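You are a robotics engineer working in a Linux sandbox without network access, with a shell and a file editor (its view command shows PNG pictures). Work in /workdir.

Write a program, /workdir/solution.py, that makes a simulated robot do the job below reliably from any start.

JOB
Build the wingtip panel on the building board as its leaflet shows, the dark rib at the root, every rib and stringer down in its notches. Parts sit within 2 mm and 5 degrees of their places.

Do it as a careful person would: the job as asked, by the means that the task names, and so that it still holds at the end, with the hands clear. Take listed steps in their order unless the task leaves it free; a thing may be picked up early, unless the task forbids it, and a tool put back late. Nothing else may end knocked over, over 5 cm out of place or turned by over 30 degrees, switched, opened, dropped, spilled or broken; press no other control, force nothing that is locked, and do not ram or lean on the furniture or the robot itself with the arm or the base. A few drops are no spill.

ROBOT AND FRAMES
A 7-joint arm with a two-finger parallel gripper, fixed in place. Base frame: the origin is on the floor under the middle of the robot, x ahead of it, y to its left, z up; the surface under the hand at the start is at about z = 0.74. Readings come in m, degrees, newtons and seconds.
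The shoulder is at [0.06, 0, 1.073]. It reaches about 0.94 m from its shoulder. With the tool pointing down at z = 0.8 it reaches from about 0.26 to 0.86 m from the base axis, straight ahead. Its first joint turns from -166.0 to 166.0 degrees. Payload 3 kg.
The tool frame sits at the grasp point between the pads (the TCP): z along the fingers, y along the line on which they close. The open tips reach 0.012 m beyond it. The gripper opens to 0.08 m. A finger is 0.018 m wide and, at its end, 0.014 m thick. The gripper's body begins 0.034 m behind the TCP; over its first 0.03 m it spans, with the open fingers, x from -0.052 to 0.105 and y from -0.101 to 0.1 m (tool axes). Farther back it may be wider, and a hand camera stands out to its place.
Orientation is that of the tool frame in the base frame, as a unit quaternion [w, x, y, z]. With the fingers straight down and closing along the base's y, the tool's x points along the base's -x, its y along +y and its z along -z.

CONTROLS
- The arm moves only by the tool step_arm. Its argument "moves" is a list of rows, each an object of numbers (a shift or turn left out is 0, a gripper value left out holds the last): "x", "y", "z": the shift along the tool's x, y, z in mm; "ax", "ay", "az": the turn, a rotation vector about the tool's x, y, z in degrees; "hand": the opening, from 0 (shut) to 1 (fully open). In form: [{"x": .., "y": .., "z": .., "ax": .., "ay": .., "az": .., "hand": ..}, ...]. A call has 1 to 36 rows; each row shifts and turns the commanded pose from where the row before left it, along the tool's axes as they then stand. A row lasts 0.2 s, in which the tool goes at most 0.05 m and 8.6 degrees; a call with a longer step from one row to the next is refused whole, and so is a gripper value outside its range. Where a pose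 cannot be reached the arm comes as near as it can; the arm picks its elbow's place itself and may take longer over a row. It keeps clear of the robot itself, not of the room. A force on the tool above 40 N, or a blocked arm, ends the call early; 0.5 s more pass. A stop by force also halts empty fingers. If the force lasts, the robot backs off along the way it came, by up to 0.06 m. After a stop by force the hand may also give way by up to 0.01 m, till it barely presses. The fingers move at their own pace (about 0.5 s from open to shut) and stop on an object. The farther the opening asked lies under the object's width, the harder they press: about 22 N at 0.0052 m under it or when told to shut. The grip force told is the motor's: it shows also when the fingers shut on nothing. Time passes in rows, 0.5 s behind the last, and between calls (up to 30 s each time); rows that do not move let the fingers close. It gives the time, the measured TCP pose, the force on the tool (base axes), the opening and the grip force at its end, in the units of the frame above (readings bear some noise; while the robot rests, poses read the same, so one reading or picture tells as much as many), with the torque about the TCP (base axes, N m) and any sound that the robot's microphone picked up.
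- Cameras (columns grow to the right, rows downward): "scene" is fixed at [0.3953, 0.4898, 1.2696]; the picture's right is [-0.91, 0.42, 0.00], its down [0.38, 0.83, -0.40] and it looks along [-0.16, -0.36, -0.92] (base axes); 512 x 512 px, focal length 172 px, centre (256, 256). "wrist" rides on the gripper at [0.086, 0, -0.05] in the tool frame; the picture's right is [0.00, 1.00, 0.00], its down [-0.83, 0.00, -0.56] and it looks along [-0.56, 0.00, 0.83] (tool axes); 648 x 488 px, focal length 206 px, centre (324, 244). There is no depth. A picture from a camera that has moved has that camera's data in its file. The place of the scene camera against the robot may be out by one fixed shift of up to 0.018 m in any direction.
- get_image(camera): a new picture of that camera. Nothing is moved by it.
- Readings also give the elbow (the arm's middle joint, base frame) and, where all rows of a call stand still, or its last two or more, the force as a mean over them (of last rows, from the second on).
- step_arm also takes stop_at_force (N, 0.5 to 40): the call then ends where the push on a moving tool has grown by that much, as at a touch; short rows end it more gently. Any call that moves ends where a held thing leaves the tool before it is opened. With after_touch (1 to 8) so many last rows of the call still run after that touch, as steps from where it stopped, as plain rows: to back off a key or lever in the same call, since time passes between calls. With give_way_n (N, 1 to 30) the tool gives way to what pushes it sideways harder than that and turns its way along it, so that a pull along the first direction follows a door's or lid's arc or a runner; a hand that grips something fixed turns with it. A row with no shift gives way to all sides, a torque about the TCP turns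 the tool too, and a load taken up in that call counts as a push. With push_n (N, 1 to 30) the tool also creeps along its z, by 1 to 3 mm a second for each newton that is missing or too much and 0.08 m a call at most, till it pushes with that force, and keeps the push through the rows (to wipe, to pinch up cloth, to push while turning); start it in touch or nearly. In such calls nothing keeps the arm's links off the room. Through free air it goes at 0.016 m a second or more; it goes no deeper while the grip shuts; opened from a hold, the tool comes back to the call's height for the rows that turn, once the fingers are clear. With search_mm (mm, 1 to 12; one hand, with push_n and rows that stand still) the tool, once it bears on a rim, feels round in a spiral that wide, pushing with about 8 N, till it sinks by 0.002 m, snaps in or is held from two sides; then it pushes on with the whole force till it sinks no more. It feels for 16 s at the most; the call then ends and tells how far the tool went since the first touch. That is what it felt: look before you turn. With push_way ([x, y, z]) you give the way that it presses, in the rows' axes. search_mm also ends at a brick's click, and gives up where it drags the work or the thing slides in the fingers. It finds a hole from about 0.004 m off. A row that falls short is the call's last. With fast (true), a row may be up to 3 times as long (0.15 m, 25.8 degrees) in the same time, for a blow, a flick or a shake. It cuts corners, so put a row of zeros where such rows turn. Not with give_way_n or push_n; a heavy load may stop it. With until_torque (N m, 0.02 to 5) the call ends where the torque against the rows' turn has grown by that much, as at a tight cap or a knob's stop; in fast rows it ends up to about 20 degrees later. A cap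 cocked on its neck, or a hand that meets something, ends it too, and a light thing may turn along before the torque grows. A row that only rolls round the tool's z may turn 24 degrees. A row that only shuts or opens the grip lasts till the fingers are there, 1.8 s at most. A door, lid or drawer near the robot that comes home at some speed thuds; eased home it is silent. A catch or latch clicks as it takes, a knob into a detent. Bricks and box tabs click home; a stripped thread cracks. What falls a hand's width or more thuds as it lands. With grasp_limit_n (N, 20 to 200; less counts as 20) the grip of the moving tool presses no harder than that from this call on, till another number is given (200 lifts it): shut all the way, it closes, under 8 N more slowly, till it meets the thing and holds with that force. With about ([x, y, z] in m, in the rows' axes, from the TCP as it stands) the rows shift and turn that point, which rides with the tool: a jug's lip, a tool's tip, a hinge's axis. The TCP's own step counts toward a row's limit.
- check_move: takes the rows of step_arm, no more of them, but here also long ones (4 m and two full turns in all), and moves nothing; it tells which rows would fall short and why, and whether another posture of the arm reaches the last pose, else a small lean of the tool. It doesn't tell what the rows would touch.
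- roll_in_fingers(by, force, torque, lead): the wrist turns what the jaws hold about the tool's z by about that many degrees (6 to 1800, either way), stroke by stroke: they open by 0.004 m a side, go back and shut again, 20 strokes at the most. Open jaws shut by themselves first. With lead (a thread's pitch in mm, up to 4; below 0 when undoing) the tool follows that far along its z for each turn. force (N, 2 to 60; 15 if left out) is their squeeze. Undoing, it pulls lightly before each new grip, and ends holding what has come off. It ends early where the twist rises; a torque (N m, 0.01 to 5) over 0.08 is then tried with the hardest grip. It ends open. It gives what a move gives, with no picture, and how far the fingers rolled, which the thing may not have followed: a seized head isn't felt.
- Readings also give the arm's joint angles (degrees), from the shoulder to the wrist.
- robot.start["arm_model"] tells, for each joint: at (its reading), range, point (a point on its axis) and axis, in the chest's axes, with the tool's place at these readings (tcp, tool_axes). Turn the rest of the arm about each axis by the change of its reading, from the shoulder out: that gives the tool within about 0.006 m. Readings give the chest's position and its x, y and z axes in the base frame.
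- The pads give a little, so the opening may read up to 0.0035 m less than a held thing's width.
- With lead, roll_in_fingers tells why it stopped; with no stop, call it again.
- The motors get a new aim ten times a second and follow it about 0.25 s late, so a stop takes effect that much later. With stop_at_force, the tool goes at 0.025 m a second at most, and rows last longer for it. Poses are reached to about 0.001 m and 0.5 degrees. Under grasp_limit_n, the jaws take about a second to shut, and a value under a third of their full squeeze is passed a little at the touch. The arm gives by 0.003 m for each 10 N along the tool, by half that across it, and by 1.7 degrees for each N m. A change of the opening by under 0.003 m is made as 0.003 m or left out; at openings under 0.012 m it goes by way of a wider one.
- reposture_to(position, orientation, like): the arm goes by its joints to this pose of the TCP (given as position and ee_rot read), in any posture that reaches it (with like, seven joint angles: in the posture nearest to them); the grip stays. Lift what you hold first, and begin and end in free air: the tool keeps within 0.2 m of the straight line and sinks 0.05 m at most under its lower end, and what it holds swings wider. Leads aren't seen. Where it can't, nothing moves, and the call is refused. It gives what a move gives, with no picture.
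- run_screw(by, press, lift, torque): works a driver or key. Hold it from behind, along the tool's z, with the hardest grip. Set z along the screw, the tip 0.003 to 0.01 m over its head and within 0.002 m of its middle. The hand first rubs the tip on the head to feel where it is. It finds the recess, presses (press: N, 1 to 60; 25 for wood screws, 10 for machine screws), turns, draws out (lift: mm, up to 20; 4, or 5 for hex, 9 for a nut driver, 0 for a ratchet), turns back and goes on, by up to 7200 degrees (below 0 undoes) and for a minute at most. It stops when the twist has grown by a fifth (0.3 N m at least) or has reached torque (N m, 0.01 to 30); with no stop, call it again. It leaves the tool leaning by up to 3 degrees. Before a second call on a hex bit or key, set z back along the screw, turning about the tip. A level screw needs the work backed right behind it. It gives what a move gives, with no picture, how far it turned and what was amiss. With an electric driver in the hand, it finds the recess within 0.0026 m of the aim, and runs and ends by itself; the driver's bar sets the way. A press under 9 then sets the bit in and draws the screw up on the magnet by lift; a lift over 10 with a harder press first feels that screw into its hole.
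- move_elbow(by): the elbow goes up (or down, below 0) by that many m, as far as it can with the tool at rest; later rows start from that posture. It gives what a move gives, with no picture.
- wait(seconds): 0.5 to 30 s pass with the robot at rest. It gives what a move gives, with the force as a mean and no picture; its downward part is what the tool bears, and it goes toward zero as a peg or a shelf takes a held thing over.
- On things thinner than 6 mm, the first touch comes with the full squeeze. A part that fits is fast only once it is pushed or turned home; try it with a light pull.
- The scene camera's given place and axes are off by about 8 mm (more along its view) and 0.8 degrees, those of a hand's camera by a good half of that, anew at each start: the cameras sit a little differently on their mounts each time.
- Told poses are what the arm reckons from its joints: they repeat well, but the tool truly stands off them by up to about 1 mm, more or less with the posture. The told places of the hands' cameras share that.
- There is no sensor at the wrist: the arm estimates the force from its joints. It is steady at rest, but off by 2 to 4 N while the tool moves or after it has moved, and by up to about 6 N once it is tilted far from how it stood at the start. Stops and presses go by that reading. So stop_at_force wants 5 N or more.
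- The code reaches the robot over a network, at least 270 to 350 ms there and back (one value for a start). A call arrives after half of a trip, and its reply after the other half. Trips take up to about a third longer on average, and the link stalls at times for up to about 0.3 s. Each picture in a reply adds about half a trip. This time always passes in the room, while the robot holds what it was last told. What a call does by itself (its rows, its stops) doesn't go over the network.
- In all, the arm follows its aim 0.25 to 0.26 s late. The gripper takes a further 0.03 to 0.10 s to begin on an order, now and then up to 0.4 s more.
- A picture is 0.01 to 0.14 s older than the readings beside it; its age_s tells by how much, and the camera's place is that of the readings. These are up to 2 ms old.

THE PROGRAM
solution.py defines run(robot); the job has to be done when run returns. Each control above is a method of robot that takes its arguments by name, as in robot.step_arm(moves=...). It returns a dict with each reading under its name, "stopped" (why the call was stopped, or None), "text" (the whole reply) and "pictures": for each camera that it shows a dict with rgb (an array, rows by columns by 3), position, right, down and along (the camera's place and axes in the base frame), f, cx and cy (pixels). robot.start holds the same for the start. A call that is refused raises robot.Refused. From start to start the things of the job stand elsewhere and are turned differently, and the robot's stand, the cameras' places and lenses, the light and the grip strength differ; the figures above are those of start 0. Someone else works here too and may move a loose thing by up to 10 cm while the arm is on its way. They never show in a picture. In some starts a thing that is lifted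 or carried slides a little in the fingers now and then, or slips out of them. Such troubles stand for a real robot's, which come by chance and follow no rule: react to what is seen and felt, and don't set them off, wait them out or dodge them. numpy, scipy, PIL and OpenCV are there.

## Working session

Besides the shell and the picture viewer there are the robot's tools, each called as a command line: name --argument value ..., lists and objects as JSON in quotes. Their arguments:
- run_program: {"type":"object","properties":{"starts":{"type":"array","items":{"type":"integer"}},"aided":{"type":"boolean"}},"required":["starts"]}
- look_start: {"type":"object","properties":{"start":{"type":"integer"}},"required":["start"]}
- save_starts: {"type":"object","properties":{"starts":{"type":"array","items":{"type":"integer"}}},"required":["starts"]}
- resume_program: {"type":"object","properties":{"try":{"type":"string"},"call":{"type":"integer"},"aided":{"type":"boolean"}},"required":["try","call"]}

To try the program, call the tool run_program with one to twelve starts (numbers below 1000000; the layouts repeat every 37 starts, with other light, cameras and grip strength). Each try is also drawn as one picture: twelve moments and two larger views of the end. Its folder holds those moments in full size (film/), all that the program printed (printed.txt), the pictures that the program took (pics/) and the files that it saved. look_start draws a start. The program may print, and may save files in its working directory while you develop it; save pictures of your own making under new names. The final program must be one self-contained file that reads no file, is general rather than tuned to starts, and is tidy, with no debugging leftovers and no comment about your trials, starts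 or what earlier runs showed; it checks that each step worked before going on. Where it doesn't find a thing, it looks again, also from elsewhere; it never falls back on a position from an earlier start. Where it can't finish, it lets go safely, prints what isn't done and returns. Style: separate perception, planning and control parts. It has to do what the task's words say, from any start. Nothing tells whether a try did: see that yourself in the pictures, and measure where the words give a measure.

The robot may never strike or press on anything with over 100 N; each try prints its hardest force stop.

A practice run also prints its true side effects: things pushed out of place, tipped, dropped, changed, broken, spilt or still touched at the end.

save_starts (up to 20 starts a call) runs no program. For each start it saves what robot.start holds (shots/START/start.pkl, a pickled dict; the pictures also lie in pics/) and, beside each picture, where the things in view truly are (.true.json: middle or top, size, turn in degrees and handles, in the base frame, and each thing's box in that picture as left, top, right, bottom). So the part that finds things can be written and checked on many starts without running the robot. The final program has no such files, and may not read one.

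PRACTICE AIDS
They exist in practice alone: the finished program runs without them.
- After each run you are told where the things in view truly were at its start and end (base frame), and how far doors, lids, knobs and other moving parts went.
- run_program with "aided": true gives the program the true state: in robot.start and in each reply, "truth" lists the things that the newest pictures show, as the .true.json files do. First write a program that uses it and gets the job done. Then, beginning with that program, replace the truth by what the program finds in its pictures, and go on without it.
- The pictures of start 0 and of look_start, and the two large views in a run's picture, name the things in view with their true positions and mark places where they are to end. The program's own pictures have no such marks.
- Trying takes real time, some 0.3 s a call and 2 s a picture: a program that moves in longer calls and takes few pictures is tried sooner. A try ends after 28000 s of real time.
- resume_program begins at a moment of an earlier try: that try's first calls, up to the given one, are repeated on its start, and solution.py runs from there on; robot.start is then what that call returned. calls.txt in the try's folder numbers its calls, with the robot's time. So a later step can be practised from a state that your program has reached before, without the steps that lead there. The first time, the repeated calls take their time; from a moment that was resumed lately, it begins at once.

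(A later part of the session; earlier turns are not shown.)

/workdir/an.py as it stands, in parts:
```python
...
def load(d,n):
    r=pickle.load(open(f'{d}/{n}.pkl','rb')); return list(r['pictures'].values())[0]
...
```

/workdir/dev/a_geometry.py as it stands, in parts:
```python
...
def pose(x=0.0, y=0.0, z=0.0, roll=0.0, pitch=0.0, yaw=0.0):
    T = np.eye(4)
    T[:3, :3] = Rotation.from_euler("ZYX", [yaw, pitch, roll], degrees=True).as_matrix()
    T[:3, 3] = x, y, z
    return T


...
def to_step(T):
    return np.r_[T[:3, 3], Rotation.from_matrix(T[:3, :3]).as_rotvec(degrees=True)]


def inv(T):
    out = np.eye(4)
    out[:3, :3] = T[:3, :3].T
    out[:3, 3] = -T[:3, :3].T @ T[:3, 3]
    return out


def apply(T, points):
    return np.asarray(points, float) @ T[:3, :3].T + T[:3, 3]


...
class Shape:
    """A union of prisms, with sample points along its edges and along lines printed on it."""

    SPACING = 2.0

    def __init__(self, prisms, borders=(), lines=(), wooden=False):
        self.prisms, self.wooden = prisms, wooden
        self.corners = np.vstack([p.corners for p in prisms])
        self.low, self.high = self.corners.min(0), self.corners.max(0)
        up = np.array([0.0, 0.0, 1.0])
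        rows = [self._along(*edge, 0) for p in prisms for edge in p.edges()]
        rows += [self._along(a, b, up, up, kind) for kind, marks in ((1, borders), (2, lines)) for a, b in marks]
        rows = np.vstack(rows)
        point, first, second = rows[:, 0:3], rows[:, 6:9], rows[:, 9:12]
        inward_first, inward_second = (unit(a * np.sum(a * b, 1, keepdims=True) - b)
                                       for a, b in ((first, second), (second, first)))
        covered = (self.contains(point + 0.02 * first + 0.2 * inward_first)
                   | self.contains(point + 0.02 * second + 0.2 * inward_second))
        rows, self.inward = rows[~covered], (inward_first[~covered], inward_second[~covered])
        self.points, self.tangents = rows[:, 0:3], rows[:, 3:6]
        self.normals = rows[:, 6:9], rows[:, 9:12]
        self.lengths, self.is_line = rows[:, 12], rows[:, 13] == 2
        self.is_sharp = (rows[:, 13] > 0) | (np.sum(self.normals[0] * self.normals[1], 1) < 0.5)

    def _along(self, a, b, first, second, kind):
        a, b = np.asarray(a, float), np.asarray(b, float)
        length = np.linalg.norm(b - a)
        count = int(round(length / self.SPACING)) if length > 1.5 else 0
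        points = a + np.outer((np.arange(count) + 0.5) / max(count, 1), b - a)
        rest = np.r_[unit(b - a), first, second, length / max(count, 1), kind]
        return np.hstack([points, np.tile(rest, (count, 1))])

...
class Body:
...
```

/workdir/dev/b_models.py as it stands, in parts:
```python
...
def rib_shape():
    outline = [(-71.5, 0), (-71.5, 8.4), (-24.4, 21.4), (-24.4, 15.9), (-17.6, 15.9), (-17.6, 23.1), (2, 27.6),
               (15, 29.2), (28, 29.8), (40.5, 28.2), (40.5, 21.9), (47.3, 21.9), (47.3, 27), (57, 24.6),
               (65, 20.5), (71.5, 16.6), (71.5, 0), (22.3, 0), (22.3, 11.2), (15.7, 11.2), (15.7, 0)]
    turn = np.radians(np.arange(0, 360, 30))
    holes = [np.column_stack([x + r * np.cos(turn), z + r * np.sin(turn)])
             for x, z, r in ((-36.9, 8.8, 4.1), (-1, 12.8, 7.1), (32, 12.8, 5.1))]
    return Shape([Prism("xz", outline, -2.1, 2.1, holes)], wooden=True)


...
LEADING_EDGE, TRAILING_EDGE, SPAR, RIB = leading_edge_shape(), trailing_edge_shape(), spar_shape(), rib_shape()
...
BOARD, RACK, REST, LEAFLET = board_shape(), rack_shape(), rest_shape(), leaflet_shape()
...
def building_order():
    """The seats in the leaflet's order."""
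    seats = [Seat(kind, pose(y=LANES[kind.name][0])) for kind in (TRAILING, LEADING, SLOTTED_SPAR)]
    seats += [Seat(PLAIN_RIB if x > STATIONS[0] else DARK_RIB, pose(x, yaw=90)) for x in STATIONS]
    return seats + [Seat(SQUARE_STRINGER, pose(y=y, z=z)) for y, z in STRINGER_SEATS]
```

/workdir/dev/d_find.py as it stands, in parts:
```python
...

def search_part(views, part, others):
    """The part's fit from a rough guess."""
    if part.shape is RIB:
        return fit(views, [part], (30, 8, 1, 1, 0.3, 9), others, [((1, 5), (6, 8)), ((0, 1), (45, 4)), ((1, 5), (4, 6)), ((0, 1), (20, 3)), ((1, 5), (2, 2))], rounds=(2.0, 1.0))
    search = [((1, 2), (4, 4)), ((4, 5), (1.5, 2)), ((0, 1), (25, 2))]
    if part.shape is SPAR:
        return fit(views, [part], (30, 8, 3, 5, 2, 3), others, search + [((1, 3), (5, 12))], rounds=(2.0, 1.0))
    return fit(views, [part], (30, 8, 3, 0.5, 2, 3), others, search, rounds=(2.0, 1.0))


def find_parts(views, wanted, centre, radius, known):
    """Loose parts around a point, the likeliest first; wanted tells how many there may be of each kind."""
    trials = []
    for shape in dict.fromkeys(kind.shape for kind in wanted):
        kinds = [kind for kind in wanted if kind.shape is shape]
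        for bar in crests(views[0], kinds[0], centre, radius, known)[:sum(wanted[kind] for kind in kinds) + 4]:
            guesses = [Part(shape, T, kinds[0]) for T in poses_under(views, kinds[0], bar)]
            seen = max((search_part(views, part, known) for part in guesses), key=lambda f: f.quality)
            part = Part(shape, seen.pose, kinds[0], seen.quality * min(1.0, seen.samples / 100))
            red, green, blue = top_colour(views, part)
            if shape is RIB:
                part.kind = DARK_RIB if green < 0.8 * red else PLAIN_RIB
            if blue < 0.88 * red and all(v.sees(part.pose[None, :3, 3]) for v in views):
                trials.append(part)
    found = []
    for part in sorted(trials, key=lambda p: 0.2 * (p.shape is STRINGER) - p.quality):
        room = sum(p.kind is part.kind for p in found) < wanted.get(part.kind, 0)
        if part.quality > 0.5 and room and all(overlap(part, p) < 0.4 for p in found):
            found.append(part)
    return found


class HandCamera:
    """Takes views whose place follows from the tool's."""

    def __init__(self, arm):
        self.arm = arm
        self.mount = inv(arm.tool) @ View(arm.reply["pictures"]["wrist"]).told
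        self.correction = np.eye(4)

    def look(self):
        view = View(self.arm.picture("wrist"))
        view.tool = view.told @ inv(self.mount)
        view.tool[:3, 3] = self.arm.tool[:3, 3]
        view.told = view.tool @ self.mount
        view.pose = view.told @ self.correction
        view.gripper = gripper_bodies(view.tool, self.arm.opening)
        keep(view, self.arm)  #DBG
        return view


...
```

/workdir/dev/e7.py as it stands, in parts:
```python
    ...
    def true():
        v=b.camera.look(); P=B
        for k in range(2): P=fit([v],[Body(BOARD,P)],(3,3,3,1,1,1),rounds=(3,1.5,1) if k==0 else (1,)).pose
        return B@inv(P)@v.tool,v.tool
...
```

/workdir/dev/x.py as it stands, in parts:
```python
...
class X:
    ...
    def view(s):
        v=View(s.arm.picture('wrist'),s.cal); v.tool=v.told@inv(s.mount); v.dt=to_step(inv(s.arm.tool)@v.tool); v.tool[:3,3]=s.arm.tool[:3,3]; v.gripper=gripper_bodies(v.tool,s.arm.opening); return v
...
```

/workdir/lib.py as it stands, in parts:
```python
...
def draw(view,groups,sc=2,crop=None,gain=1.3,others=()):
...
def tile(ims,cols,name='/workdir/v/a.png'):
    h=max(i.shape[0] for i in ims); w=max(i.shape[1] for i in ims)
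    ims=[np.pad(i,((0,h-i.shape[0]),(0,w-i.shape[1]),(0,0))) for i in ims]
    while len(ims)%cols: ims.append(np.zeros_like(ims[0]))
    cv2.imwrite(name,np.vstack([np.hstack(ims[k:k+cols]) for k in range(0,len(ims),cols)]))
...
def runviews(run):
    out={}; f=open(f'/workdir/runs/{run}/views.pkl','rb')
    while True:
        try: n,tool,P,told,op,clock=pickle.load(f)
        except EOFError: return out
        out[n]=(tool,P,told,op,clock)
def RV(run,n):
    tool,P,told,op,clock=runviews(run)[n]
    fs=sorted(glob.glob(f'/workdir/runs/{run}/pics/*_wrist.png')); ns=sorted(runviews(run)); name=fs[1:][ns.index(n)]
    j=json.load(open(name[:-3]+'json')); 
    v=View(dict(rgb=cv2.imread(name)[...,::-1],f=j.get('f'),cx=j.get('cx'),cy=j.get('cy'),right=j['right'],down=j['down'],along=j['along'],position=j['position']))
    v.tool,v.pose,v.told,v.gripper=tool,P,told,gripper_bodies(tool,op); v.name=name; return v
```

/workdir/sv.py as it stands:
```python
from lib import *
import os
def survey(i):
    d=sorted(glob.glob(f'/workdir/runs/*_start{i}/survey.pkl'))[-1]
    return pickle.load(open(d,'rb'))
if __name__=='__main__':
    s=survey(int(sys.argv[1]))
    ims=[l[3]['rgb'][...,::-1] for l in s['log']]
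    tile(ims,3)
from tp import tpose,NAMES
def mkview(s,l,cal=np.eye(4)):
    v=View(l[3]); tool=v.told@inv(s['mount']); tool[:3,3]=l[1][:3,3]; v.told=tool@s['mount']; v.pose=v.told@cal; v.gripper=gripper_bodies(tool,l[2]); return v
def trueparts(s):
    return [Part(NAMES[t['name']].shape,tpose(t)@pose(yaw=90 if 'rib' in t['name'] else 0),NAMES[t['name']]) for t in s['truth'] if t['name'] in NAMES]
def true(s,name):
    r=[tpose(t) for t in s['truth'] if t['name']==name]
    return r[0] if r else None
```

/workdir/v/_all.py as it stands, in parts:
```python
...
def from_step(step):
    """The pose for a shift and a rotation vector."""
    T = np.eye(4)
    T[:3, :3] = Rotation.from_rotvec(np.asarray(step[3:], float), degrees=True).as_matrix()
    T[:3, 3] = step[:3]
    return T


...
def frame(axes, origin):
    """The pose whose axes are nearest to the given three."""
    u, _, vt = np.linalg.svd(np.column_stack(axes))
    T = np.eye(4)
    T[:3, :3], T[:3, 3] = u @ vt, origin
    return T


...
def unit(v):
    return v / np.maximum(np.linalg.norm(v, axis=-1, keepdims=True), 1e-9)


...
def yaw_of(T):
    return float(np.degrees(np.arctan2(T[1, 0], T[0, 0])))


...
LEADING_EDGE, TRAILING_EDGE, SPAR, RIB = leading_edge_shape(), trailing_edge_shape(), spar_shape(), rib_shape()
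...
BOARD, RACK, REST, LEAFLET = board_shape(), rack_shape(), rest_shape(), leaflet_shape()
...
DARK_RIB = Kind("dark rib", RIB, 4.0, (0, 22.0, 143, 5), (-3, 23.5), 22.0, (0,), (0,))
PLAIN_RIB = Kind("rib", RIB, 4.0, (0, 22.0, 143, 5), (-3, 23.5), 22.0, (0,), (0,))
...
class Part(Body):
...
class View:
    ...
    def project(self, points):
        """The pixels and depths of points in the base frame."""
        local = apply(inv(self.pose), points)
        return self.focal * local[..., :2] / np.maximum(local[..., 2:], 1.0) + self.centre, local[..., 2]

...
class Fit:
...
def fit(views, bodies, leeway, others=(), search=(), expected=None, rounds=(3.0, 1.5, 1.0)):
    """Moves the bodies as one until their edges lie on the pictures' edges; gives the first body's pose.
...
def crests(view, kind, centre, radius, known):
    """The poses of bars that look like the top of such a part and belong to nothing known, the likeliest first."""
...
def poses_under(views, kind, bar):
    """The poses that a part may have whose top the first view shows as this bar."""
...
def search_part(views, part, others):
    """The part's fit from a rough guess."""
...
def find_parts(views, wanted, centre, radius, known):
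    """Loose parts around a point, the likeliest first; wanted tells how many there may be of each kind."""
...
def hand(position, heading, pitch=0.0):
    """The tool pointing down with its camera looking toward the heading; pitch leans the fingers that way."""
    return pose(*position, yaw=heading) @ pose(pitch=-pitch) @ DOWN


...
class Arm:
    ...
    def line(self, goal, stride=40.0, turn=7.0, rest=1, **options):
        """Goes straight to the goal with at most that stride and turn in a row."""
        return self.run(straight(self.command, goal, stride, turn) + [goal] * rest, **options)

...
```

```bash
cd /workdir && cat runs/020_start3/log.txt
```

```text
[11] calibration [-3.9  -2.24 -1.75  0.74  0.21  0.2 ] 0.30 [433.61 484.53 756.  ] -43.78
[11] leaflet 0.79 [-63.41 181.97 -14.31   0.09   0.53  -1.2 ]
[28] direct mean [-0.31  0.02  0.21 -0.2  -0.02  0.09] std [0.3  0.26 0.03 0.   0.01 0.  ] | reading [ 0.1  -0.   -0.13  0.    0.02 -0.  ] [0.17 0.06 0.08 0.   0.01 0.01]
[28]     x [-0.8  -0.57  0.02 -0.59 -0.37 -0.25 -0.04  0.09]  asked [ 0.01 -0.23  0.06 -0.2  -0.44  0.3   0.55 -0.41]
[28]     y [-0.44  0.19  0.17 -0.29  0.16 -0.17  0.18  0.35]  asked [ 0.54 -0.09 -0.57  0.35 -0.12 -0.26  0.27  0.56]
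[44] z6 mean [-0.43  0.04  0.02 -0.2  -0.03  0.09] std [0.23 0.13 0.19 0.   0.01 0.01] | reading [ 0.21 -0.05  0.05  0.    0.02 -0.  ] [0.07 0.08 0.09 0.   0.01 0.01]
[44]     x [-0.64 -0.28 -0.68 -0.35 -0.34 -0.25 -0.8  -0.1 ]  asked [ 0.15 -0.55  0.17  0.41 -0.42 -0.37  0.43 -0.27]
[44]     y [ 0.04  0.03 -0.03  0.19  0.18 -0.05 -0.22  0.19]  asked [ 0.33  0.03  0.42  0.01  0.38  0.36  0.43 -0.59]
[60] xy2 mean [-0.29  0.16 -0.   -0.2  -0.03  0.09] std [0.15 0.3  0.16 0.   0.01 0.01] | reading [ 0.19 -0.05 -0.14 -0.    0.03 -0.  ] [0.14 0.13 0.1  0.01 0.01 0.01]
[60]     x [-0.45 -0.04 -0.28 -0.33 -0.48 -0.12 -0.21 -0.44]  asked [ 0.4   0.37  0.47  0.21  0.19  0.4  -0.15 -0.12]
[60]     y [-0.11  0.06 -0.15  0.06  0.    0.31  0.83  0.31]  asked [-0.26  0.56 -0.09  0.5  -0.31 -0.52 -0.22 -0.59]
[76] xy2 hold mean [-0.26  0.3  -0.09 -0.19 -0.02  0.09] std [0.12 0.25 0.25 0.   0.01 0.  ] | reading [ 0.05 -0.1  -0.23 -0.01  0.02 -0.  ] [0.06 0.08 0.09 0.01 0.01 0.  ]
[76]     x [-0.1  -0.07 -0.19 -0.41 -0.35 -0.42 -0.21 -0.3 ]  asked [-0.47  0.18  0.37  0.6  -0.29 -0.15  0.1  -0.06]
[76]     y [-0.12  0.46  0.69  0.54  0.28  0.11  0.08  0.39]  asked [ 0.16 -0.08 -0.19 -0.31  0.32 -0.09  0.41 -0.16]
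[100] xy2 z6 mean [-0.33  0.2   0.37 -0.2  -0.03  0.09] std [0.16 0.16 0.47 0.   0.01 0.01] | then [ 0.17  0.09  0.14  0.   -0.    0.01] [0.18 0.26 0.32 0.   0.01 0.01]
[100]     x [-0.46 -0.28 -0.39 -0.23 -0.08 -0.55]  asked [-0.26  0.57  0.12 -0.51  0.01  0.03]
[100]     y [ 0.21  0.49  0.19  0.27 -0.01  0.04]  asked [-0.22  0.33  0.5  -0.01  0.34 -0.42]
[116] xyz yaw mean [-0.07 -0.07  0.99 -0.17  0.11  0.1 ] std [0.31 0.17 0.17 0.15 0.06 0.08] | reading [ 0.08  0.03 -0.05  0.01  0.02 -0.01] [0.1  0.06 0.17 0.01 0.01 0.01]
[116]     x [-0.12  0.11 -0.57  0.18 -0.17 -0.21 -0.31  0.52]  asked [-0.25 -0.37 -0.13  0.03 -0.36  0.17 -0.58  0.3 ]
[116]     y [-0.08 -0.05  0.32 -0.29 -0.21 -0.2  -0.04 -0.03]  asked [ 0.42 -0.13  0.57 -0.23  0.59 -0.14 -0.01 -0.07]
[116]     yaw [0.01 0.19 0.11 0.01 0.12 0.08 0.01 0.25]  asked [ 0.11  0.16  0.09  0.21 -0.07  0.   -0.1   0.19]
[140] xyz yaw slow mean [ 0.26 -0.12  1.57  0.07  0.07  0.14] std [0.2  0.17 0.51 0.12 0.05 0.08] | then [ 0.08  0.09  0.44 -0.   -0.01  0.02] [0.28 0.26 0.2  0.01 0.02 0.01]
[140]     x [ 0.57  0.25  0.35  0.32  0.17 -0.1 ]  asked [-0.58  0.42 -0.16 -0.15  0.07  0.43]
[140]     y [-0.18 -0.15 -0.32 -0.23  0.23 -0.05]  asked [-0.24  0.13  0.31 -0.03 -0.13  0.28]
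[140]     yaw [ 0.22  0.22 -0.    0.1   0.11  0.18]  asked [-0.11  0.06 -0.03 -0.13  0.05 -0.1 ]
[156] xyz yaw rand mean [ 0.2  -0.12  2.46 -0.05  0.18  0.1 ] std [0.27 0.19 0.1  0.01 0.03 0.11] | reading [ 0.02 -0.05 -0.04 -0.    0.02 -0.01] [0.15 0.13 0.15 0.01 0.01 0.01]
[156]     x [-0.    0.27  0.28 -0.31  0.37  0.53 -0.02  0.47]  asked [ 0.34  0.04 -0.41 -0.27 -0.06  0.53 -0.29  0.13]
[156]     y [-0.33  0.04 -0.27 -0.21  0.13  0.17 -0.25 -0.27]  asked [-0.3   0.13  0.54 -0.44  0.55 -0.57 -0.28 -0.56]
[156]     yaw [ 0.06  0.06  0.15  0.13  0.17  0.21  0.2  -0.14]  asked [ 0.22 -0.15  0.   -0.16  0.14 -0.07 -0.19  0.09]
[156] END 78.89
```

```bash
cd /workdir && python3 - <<'E'
p='dev/a_geometry.py'; s=open(p).read()
s=s.replace('''    SPACING = 2.0

    def __init__(self, prisms, borders=(), lines=(), wooden=False):
        self.prisms, self.wooden = prisms, wooden
''','''    def __init__(self, prisms, borders=(), lines=(), wooden=False, spacing=2.0):
        self.prisms, self.wooden, self.spacing = prisms, wooden, spacing
''').replace("self.SPACING","self.spacing").replace("self.normals[1], 1) < 0.5)","self.normals[1], 1) < 0.6)")
open(p,'w').write(s)
p='dev/b_models.py'; s=open(p).read()
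a=s.index("    outline = [(-71.5, 0)"); b=s.index("    turn = np.radians(np.arange(0, 360, 30))")
s=s[:a]+'''    outline = [(-71.5, 0), (-71.5, 8.35), (-24.45, 21.45), (-24.45, 15.9), (-17.55, 15.9), (-17.55, 23.1), (2, 27.6),
               (25, 29.9), (40.55, 28.3), (40.55, 21.85), (47.35, 21.85), (47.35, 26.95), (58.5, 24.1),
               (71.5, 16.8), (71.5, 0), (22.3, 0), (22.3, 11.15), (15.75, 11.15), (15.75, 0)]
'''+s[b:]
s=s.replace('''-2.1, 2.1, holes)], wooden=True)''','''-2.12, 2.12, holes)], wooden=True, spacing=1.0)''')
open(p,'w').write(s)
E
cat > t10.py <<'E'
from lib import *
r='016_start3'
v=RV(r,112); held=inv(hand((-3,0,23.5),180)); P=v.tool@held
for k in range(5): P=fit([v],[Body(RIB,P)],(1,1,1,0.5,1,1),rounds=(3,1.5,1,1)).pose
H=inv(v.tool)@P; print(to_step(inv(held)@H))
B=pose(433,484,740,yaw=-44)@pose(y=1,z=16); seats=building_order(); ims=[]
for n in (172,):
    v=RV(r,n); rib=Body(RIB,v.tool@H); strips=[Body(s.kind.shape,B@s.place) for s in seats[:3]]
    b=B
    for k in range(3): b=fit([v],[Body(BOARD,b)],(3,3,3,1,1,1),strips+[rib],[((0,1),(3,3)),((1,5),(2,1))] if k==0 else []).pose
    print(to_step(inv(B)@b),to_step(inv(b@seats[3].place)@rib.pose),apply(inv(b),v.pose[:3,3]))
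    ims.append(draw(v,[Body(BOARD,b),rib]+[Body(s.kind.shape,b@s.place) for s in seats[:3]],5,(200,60,520,400),gain=1.7))
tile(ims,1)
E
python3 t10.py
```

```text
[-1.07  0.07  1.06  0.45  1.45  0.28]
[ 0.05  0.13  0.11  0.02 -0.04  0.26] [-0.75 -0.17  1.01  0.42 -0.28  0.22] [-143.04   84.93   77.47]
```

View /workdir/v/a.png

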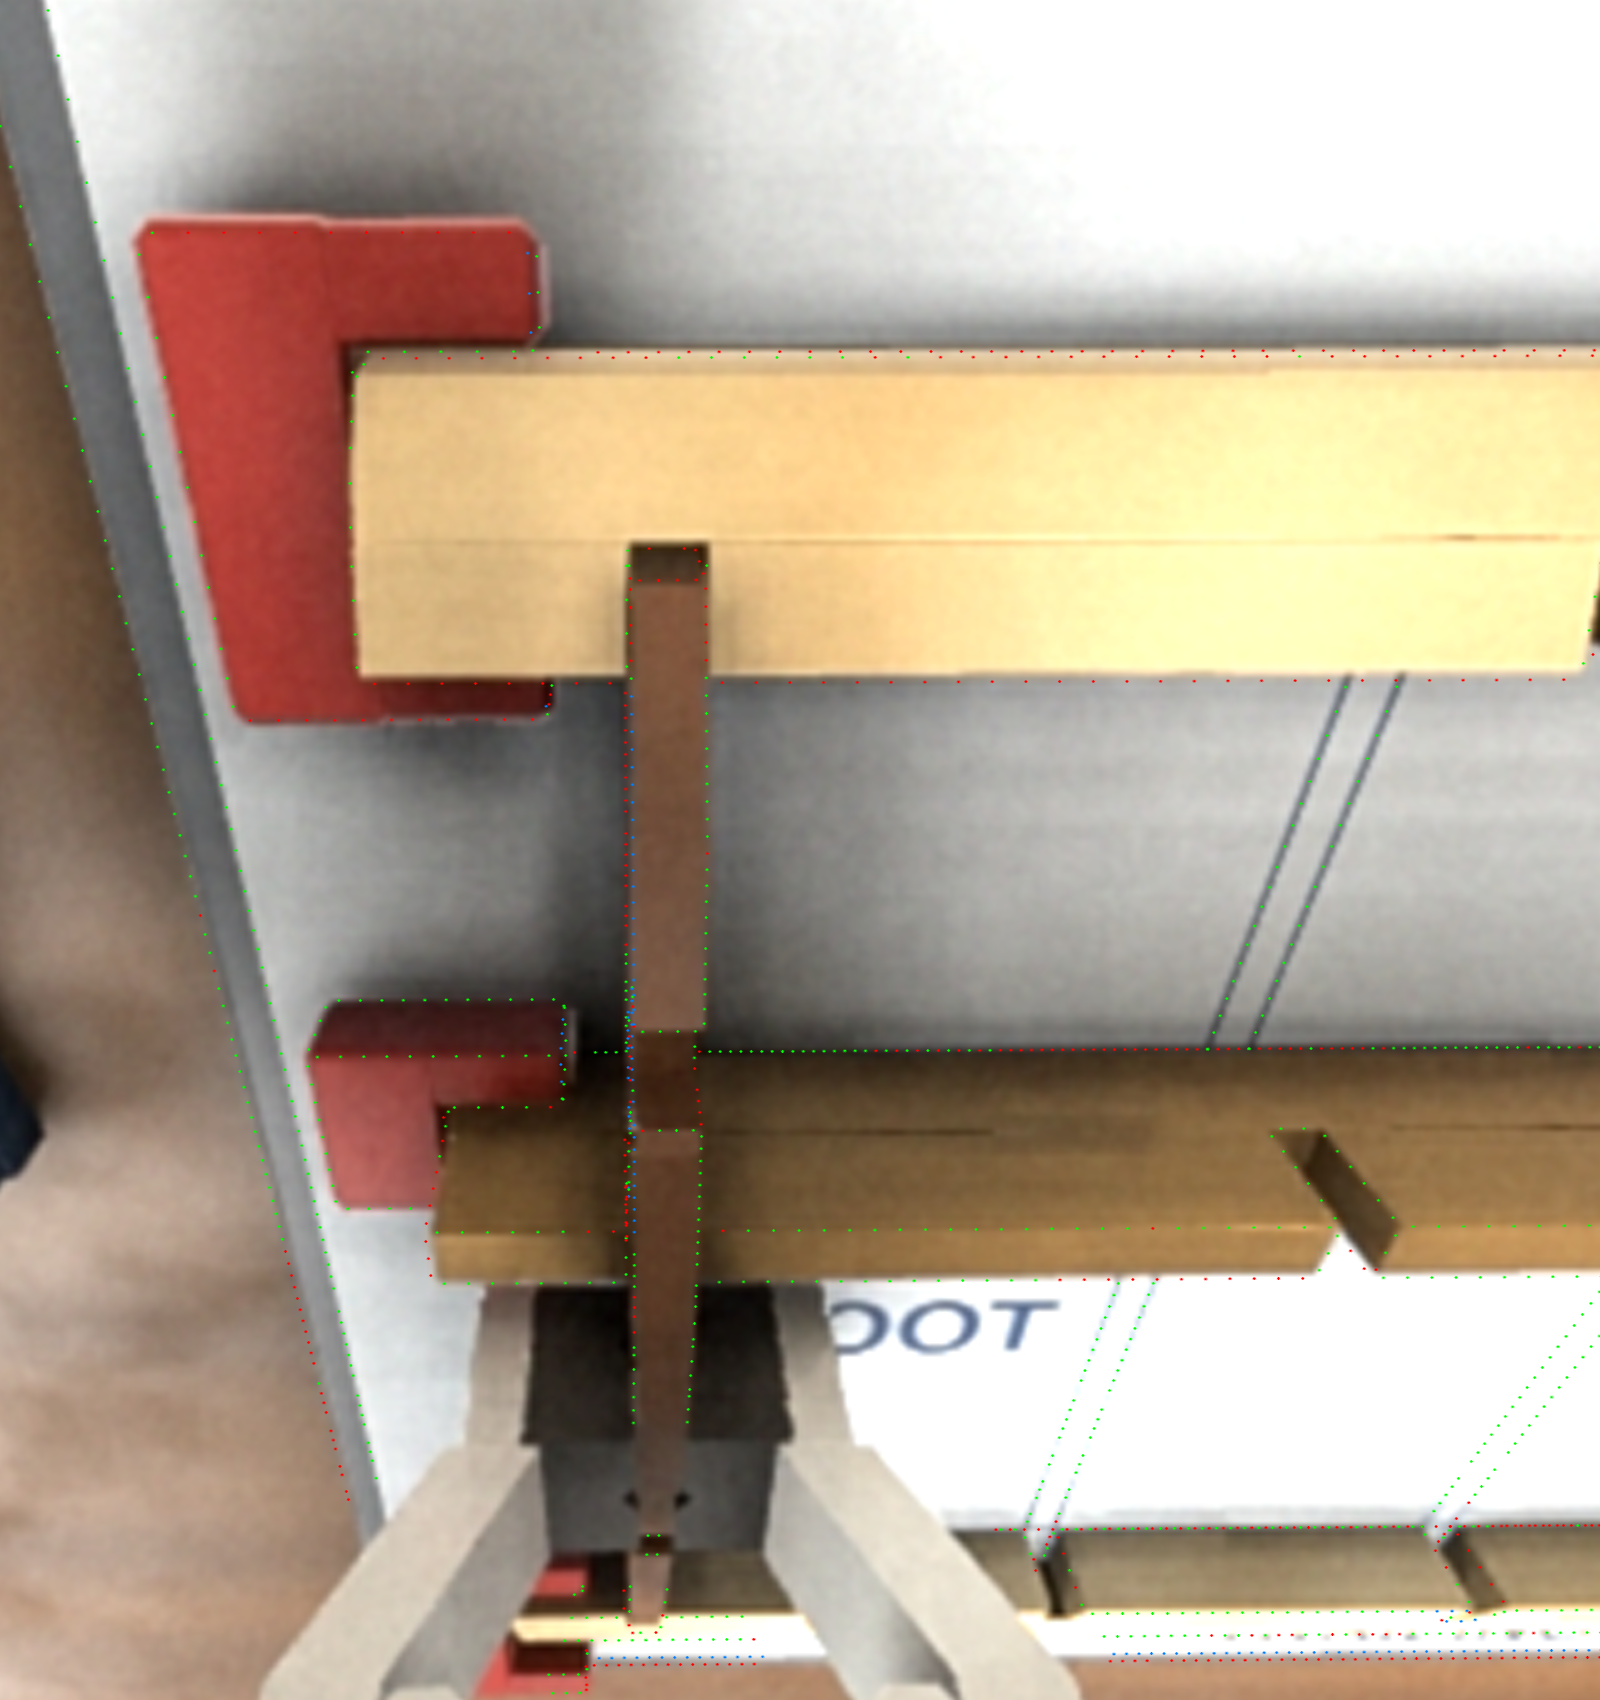

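```bash
cd /workdir && python3 - <<'E'
import json,glob
f=glob.glob('shots/0/pics/*scene.true.json')[0]
for t in json.load(open(f)) if isinstance(json.load(open(f)),list) else json.load(open(f))['truth']:
    print({k:t[k] for k in t if k in('name','size','middle')})
E
cat > t14.py <<'E'
from lib import *
r='018_start0'; print(sorted(runviews(r)))
v=RV(r,12); B=pose(395.58,425.58,756,yaw=-51.36)
known=[Body(BOARD,B),Body(LEAFLET,B@from_step([-22.58,159.21,-12.13,0,0,5.49]))]
bars=crests(v,PLAIN_RIB,B[:3,3],600,known)
im=draw(v,known,2)
for k,b in enumerate(bars):
    p=(v.project(apply(b,[(-70,0,0),(70,0,0)]))[0]*2).astype(int); cv2.line(im,tuple(p[0]),tuple(p[1]),(255,0,255),1); cv2.putText(im,str(k),tuple(p[0]),0,0.5,(0,255,255),1)
tile([im],1)
E
python3 t14.py
```

```text
[2, 4, 6, 8, 10, 12, 14, 16, 18, 20, 22, 24]Traceback (most recent call last):
  File "<stdin>", line 3, in <module>
KeyError: 'truth'
```

View /workdir/v/a.png

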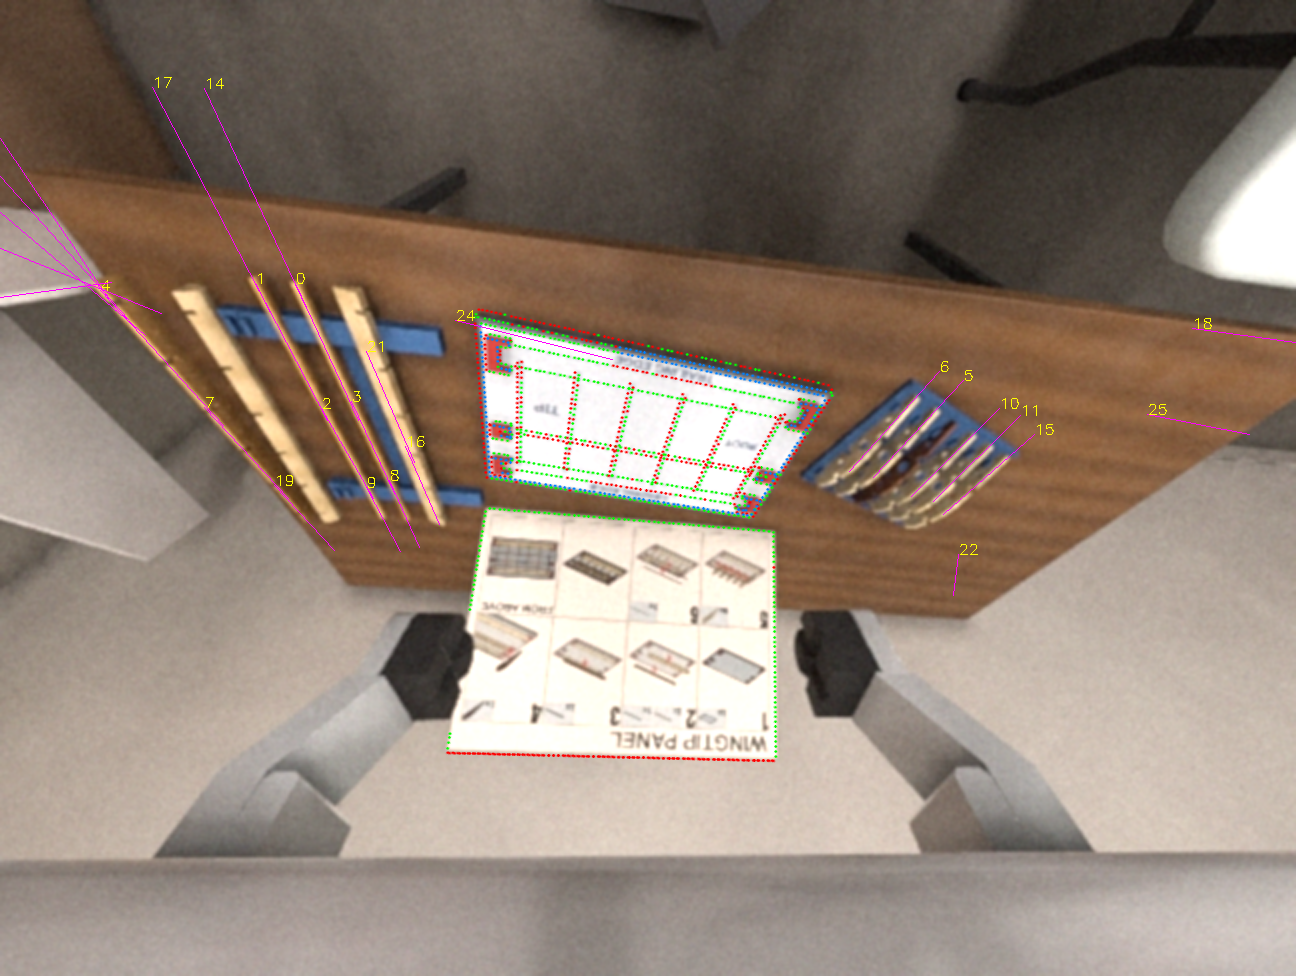

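```bash
cd /workdir && python3 - <<'E'
import json,glob
print(sorted(round(json.load(open(f))['f']) for f in glob.glob('shots/*/pics/*wrist.json')))
f=glob.glob('shots/0/pics/*scene.true.json')[0]; j=json.load(open(f)); print(str(j)[:900])
E
cat > t15.py <<'E'
from lib import *
import sv
# rib finder on stored scans
cases=[('017_start3',(137,139)),('016_start3',(89,91)),('014_start3',(119,121)),('014_start3',(127,129))]
for r,ns in cases:
    print(r,[n for n in sorted(runviews(r)) if abs(n-ns[0])<6])
    views=[RV(r,n) for n in ns]; t=time.time()
    B=pose(433,484,740,yaw=-44)@pose(y=1,z=16)
    known=[Body(BOARD,B)]+[Body(s.kind.shape,B@s.place) for s in building_order()[:3]]
    for p in find_parts(views,{DARK_RIB:1,PLAIN_RIB:5},(242,753,754),330,known): print('  ',p.kind.name,p.pose[:3,3],round(yaw_of(p.pose),1),round(p.quality,2))
    print(time.time()-t)
E
python3 t15.py
```

```text
[206, 206, 206, 206, 206, 206, 206, 206, 206, 206, 206, 206, 206, 206, 206, 206, 206, 206, 206, 206, 206, 206, 206, 206, 206, 206, 206, 206, 206, 206, 206, 206, 206, 206, 206, 206, 206]
{'time_s': 0.0, 'things': [{'name': 'building board', 'centre': [0.396, 0.425, 0.752], 'size': [0.36, 0.21, 0.025], 'yaw': -51.0, 'tilt': 0, 'foot_top_z': [0.74, 0.765], 'box': [172, 258, 318, 390]}, {'name': 'leading edge strip', 'centre': [0.718, 0.159, 0.749], 'size': [0.316, 0.016, 0.019], 'yaw': 43.0, 'tilt': 0, 'foot_top_z': [0.74, 0.759], 'box': [74, 235, 151, 329]}, {'name': 'trailing edge strip', 'centre': [0.601, 0.248, 0.759], 'size': [0.316, 0.022, 0.011], 'yaw': 45.0, 'tilt': 0, 'foot_top_z': [0.754, 0.765], 'box': [123, 242, 189, 344]}, {'name': 'slotted spar', 'centre': [0.748, 0.125, 0.751], 'size': [0.316, 0.006, 0.022], 'yaw': -130.0, 'tilt': 0, 'foot_top_z': [0.74, 0.762], 'box': [67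, 229, 136, 323]}, {'name': 'dark root rib', 'centre': [0.174, 0.65, 0.763], 'size': [0.004, 0.143, 0.03], 'yaw': -68.0, 'tilt': 0, 'foot_top_z': [0.748, 0.778], 'box': [342, 338, 373, 387]
017_start3 [133, 135, 137, 139, 141]
   rib [228.06 762.57 746.93] 55.7 0.78
   rib [171.45 801.38 746.62] 55.6 0.78
   rib [284.28 723.79 747.07] 55.7 0.76
   dark rib [256.19 742.93 747.03] 55.7 0.74
   rib [312.8  704.64 747.11] 55.7 0.7
   rib [198.75 784.76 741.87] 55.9 0.68
3.2066962718963623
016_start3 [85, 87, 89, 91, 93]
   rib [283.93 724.45 746.69] 55.8 0.84
   rib [199.16 781.48 747.46] 55.8 0.81
   rib [170.94 800.51 747.59] 56.0 0.8
   rib [227.36 762.4  747.31] 55.9 0.79
   rib [311.99 705.02 746.71] 55.8 0.75
   dark rib [255.54 743.58 746.58] 55.8 0.75
2.4921867847442627
014_start3 [115, 117, 119, 121, 123]
   rib [312.01 704.29 748.76] 55.6 0.85
   rib [283.99 723.95 748.21] 55.6 0.82
   rib [227.97 762.29 748.23] 55.6 0.82
   rib [199.89 781.38 748.25] 55.7 0.8
   dark rib [255.85 742.94 748.07] 55.7 0.76
   rib [171.8  800.63 748.22] 55.7 0.75
2.4551196098327637
014_start3 [123, 125, 127, 129, 131]
   rib [199.97 781.99 746.93] 55.5 0.81
   rib [228.   762.51 746.9 ] 55.6 0.81
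   rib [312.62 704.51 747.1 ] 55.6 0.79
   dark rib [256.25 743.22 746.72] 55.6 0.75
   rib [284.26 723.75 747.33] 55.6 0.74
   rib [169.87 804.07 741.85] 56.0 0.62
2.9814412593841553
```

```bash
cd /workdir && cat > t16.py <<'E'
from lib import *
B=pose(433,484,740,yaw=-44)@pose(y=1,z=16)
known=[Body(BOARD,B)]+[Body(s.kind.shape,B@s.place) for s in building_order()[:3]]
for r,ns,tp in [('017_start3',(137,139),(200,781)),('014_start3',(127,129),(172,801))]:
    views=[RV(r,n) for n in ns]; T=pose(*tp,747,yaw=55.6)
    for bar in crests(views[0],PLAIN_RIB,(242,753,754),330,known)[:10]:
        if abs((inv(T)@bar)[1,3])<15 and abs((inv(T)@bar)[0,3])<60:
            print('bar',to_step(inv(T)@bar))
            for G in poses_under(views,PLAIN_RIB,bar):
                f=search_part(views,Part(RIB,G,PLAIN_RIB),known); print('   ',to_step(inv(T)@G)[[0,1,2,5]],to_step(inv(T)@f.pose)[[0,1,2,5]],round(f.support,2),round(f.lengthwise,2))
    f=fit(views,[Body(RIB,T)],(3,3,1,1,.3,2),known); print('true',to_step(inv(T)@f.pose),f.support,f.lengthwise)
tile([draw(v,[Body(RIB,f.pose)],4,(*(v.project(T[:3,3])[0]-100),*(v.project(T[:3,3])[0]+100))) for v in views],2)
E
python3 t16.py
```

```text
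bar [-27.    -0.31  22.     0.     0.     4.06]
    [-24.04   2.    -7.     4.06] [ 2.4   3.15 -5.13  0.26] 0.78 0.57
    [ -24.04    2.     -7.   -175.94] [ -22.32    2.24   -6.97 -167.58] 0.41 0.32
    [-27.42  -0.63   1.     4.06] [-20.88  -2.23   0.6    4.16] 0.45 0.34
    [ -27.42   -0.63    1.   -175.94] [ -10.94   -0.68    0.76 -168.73] 0.45 0.34
    [-30.81  -3.27   9.     4.06] [-11.73  -5.37   8.99   1.89] 0.55 0.43
    [ -30.81   -3.27    9.   -175.94] [ -22.12   -2.74    9.2  -172.83] 0.44 0.4
true [ 0.82  1.02 -0.84 -0.17 -0.06  0.09] 0.8383245148484313 0.7190888098034676
bar [-27.35  -1.36  22.     0.     0.     6.27]
    [-24.58   1.87  -7.     6.27] [ 1.32  3.49 -5.15  0.36] 0.74 0.5
    [ -24.58    1.87   -7.   -173.73] [ -39.6    -0.29   -7.   -167.87] 0.38 0.3
    [-27.74  -1.82   1.     6.27] [-20.14  -2.42   0.69   4.59] 0.44 0.3
    [ -27.74   -1.82    1.   -173.73] [  24.66    1.73    0.51 -174.38] 0.44 0.35
    [-30.9   -5.52   9.     6.27] [-1.   -6.22  8.69  0.31] 0.62 0.46
    [ -30.9    -5.52    9.   -173.73] [ -22.24   -5.01    9.04 -169.86] 0.42 0.29
true [ 0.31  0.84 -0.66  0.24 -0.05 -0.09] 0.8475149782878277 0.705985005949509
```

View /workdir/v/a.png

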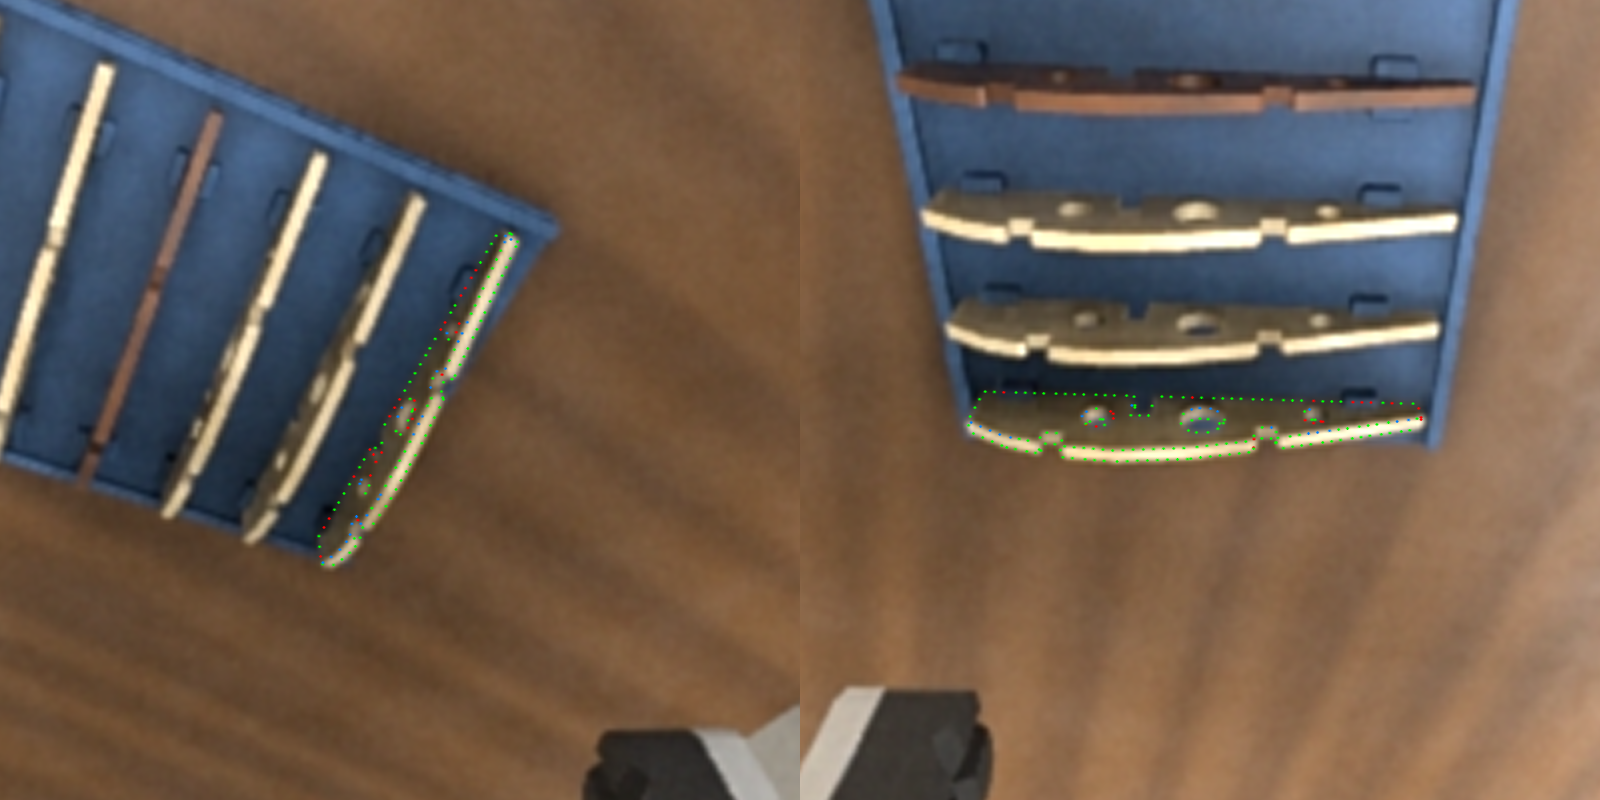

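```bash
cd /workdir && python3 - <<'E'
p='dev/d_find.py'; s=open(p).read()
a=s.index("def search_part("); b=s.index("def find_parts(")
s=s[:a]+'''def search_part(views, guesses, others):
    """The best fit of a part from some rough guesses."""
    def best(parts, leeway, search):
        return max((fit(views, [part], leeway, others, search, rounds=(2.0, 1.0)) for part in parts), key=lambda f: f.quality)

    shape = guesses[0].shape
    if shape is RIB:
        turn, shift = (1, 5), (0, 1)
        rough = best(guesses, (30, 8, 3, 1, 0.3, 9),
                     [(turn, (6, 8)), (shift, (45, 4)), (turn, (4, 6)), (shift, (20, 3)), (turn, (2, 2))])
        return best([Body(RIB, rough.pose)], (5, 5, 5, 2, 0.5, 2), [((0, 1, 2), (5, 7, 10))])
    search = [((1, 2), (4, 4)), ((4, 5), (1.5, 2)), ((0, 1), (25, 2))]
    if shape is SPAR:
        return best(guesses, (30, 8, 3, 5, 2, 3), search + [((1, 3), (5, 12))])
    return best(guesses, (30, 8, 3, 0.5, 2, 3), search)


'''+s[b:]
s=s.replace("seen = max((search_part(views, part, known) for part in guesses), key=lambda f: f.quality)","seen = search_part(views, guesses, known)")
s=s.replace('''class HandCamera:''','''def fit_held(view, part, others, wide):
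    """The fit of a part between the fingers; a wide search finds it after it has slid or tipped there."""
    def seated(T):
        local = inv(view.tool) @ T
        across = np.array([0.0, np.sign(local[1, 1]), 0.0])
        along = unit(local[:3, 0] * (1, 0, 1))
        return view.tool @ frame([along, across, np.cross(along, across)], local[:3, 3] * (1, 0, 1))

    if not wide:
        search = []
    elif part.shape is RIB:
        search = [((0, 2, 4), (5, 6, 5))]
    else:
        search = [((2, 4), (8, 7)), ((0,), (20,)), ((0, 2, 4), (2, 2, 1))]
    seen = Fit(part.pose)
    for search in (search, []):
        seen = fit([view], [Body(part.shape, seen.pose)], (3, 0.6, 3, 0.5, 3, 0.7), others, search, seated(seen.pose), (1.5, 1.0))
    return seen


class HandCamera:''')
open(p,'w').write(s)
E
python3 t15.py; cat > t17.py <<'E'
from lib import *
B=pose(433,484,740,yaw=-44)@pose(y=1,z=16)
known=[Body(s.kind.shape,B@s.place) for s in building_order()[:3]]
for r,ns in (('016_start3',(97,100,112,114,172,236)),('017_start3',(145,148,170,192,300))):
    for n in ns:
        v=RV(r,n); held=inv(hand((-3,0,23.5),180)); t=time.time(); out=f'{r} {n}'
        for wide in (0,1):
            f=fit_held(v,Body(RIB,v.tool@held),known,wide); out+=f' | {to_step(inv(v.tool@held)@f.pose)} {f.support:.2f} {f.lengthwise:.2f}'
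        print(out,round(time.time()-t,2))
E
python3 t17.py
```

```text
017_start3 [133, 135, 137, 139, 141]
   rib [199.39 783.02 744.88] 55.7 0.76
   rib [170.91 802.48 744.88] 55.6 0.75
   dark rib [256.3  744.65 743.12] 55.8 0.74
   rib [227.71 763.74 744.3 ] 55.7 0.72
   rib [284.56 724.27 745.19] 55.7 0.64
   rib [313.77 705.5  743.55] 55.7 0.63
3.4323647022247314
016_start3 [85, 87, 89, 91, 93]
   rib [283.83 724.85 745.91] 55.7 0.82
   rib [198.93 782.16 746.63] 55.8 0.81
   rib [227.06 763.12 746.11] 55.8 0.8
   rib [170.55 801.31 746.69] 55.9 0.8
   dark rib [255.34 744.15 745.67] 55.8 0.76
   rib [311.82 705.38 745.68] 55.8 0.74
2.7073006629943848
014_start3 [115, 117, 119, 121, 123]
   rib [312.   704.2  749.14] 55.6 0.86
   rib [283.97 723.92 748.24] 55.6 0.84
   rib [228.06 762.22 748.42] 55.6 0.82
   rib [200.03 781.25 748.52] 55.6 0.82
   dark rib [255.83 742.95 748.07] 55.6 0.77
   rib [171.84 800.46 748.5 ] 55.7 0.74
2.789365768432617
014_start3 [123, 125, 127, 129, 131]
   rib [199.67 782.46 745.84] 55.4 0.82
   rib [227.85 763.39 745.15] 55.6 0.78
   rib [171.22 802.07 745.69] 55.5 0.76
   dark rib [256.23 743.79 745.07] 55.6 0.75
   rib [284.3  723.96 746.53] 55.6 0.74
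   rib [312.86 704.61 745.78] 55.6 0.73
3.5406477451324463
016_start3 97 | [-1.13  0.    1.01  0.57  1.44  0.32] 0.86 0.75 | [-1.13  0.01  1.02  0.57  1.44  0.32] 0.86 0.75 0.21
016_start3 100 | [0.61 0.01 1.94 0.19 0.53 0.48] 0.78 0.60 | [-1.07  0.01  1.05  0.32  1.43  0.32] 0.77 0.75 0.18
016_start3 112 | [-1.08 -0.04  1.05  0.26  1.45  0.32] 0.77 0.76 | [-1.08 -0.04  1.06  0.26  1.45  0.32] 0.77 0.76 0.16
016_start3 114 | [ 0.64 -0.03  1.98  0.11  0.56  0.41] 0.73 0.62 | [-0.22 -0.05  1.52  0.17  1.01  0.32] 0.71 0.63 0.15
016_start3 172 | [ 0.79 -0.08  2.03 -0.06  0.61  0.33] 0.79 0.74 | [-1.53 -0.15  0.77  0.02  1.68  0.18] 0.75 0.71 0.15
016_start3 236 | [-1.29 -0.09  1.02  0.16  2.29  0.33] 0.75 0.72 | [-1.29 -0.11  1.01  0.13  2.27  0.34] 0.75 0.72 0.15
017_start3 145 | [ 1.86 -0.08  3.15 -0.3  -1.85  0.25] 0.56 0.28 | [-3.28 -0.07  6.49 -0.17  1.    0.18] 0.86 0.76 0.16
017_start3 148 | [ 0.82  0.19  0.78  0.23 -0.27  0.07] 0.48 0.34 | [-3.22  0.12  6.52  0.14  1.09  0.19] 0.81 0.73 0.16
017_start3 170 | [-0.17 -0.2   0.21  0.16  0.01  0.27] 0.48 0.30 | [-3.12 -0.06  6.59 -0.09  0.96  0.28] 0.76 0.67 0.15
017_start3 192 | [-0.3  -0.19  0.01 -0.05  0.02  0.13] 0.48 0.42 | [-3.13 -0.13  6.61 -0.28  0.99  0.26] 0.75 0.67 0.25
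017_start3 300 | [-0.16  0.19  0.2  -0.02  0.02 -0.31] 0.46 0.36 | [-2.83  0.06  6.77 -0.05  0.86  0.11] 0.74 0.68 0.16
```

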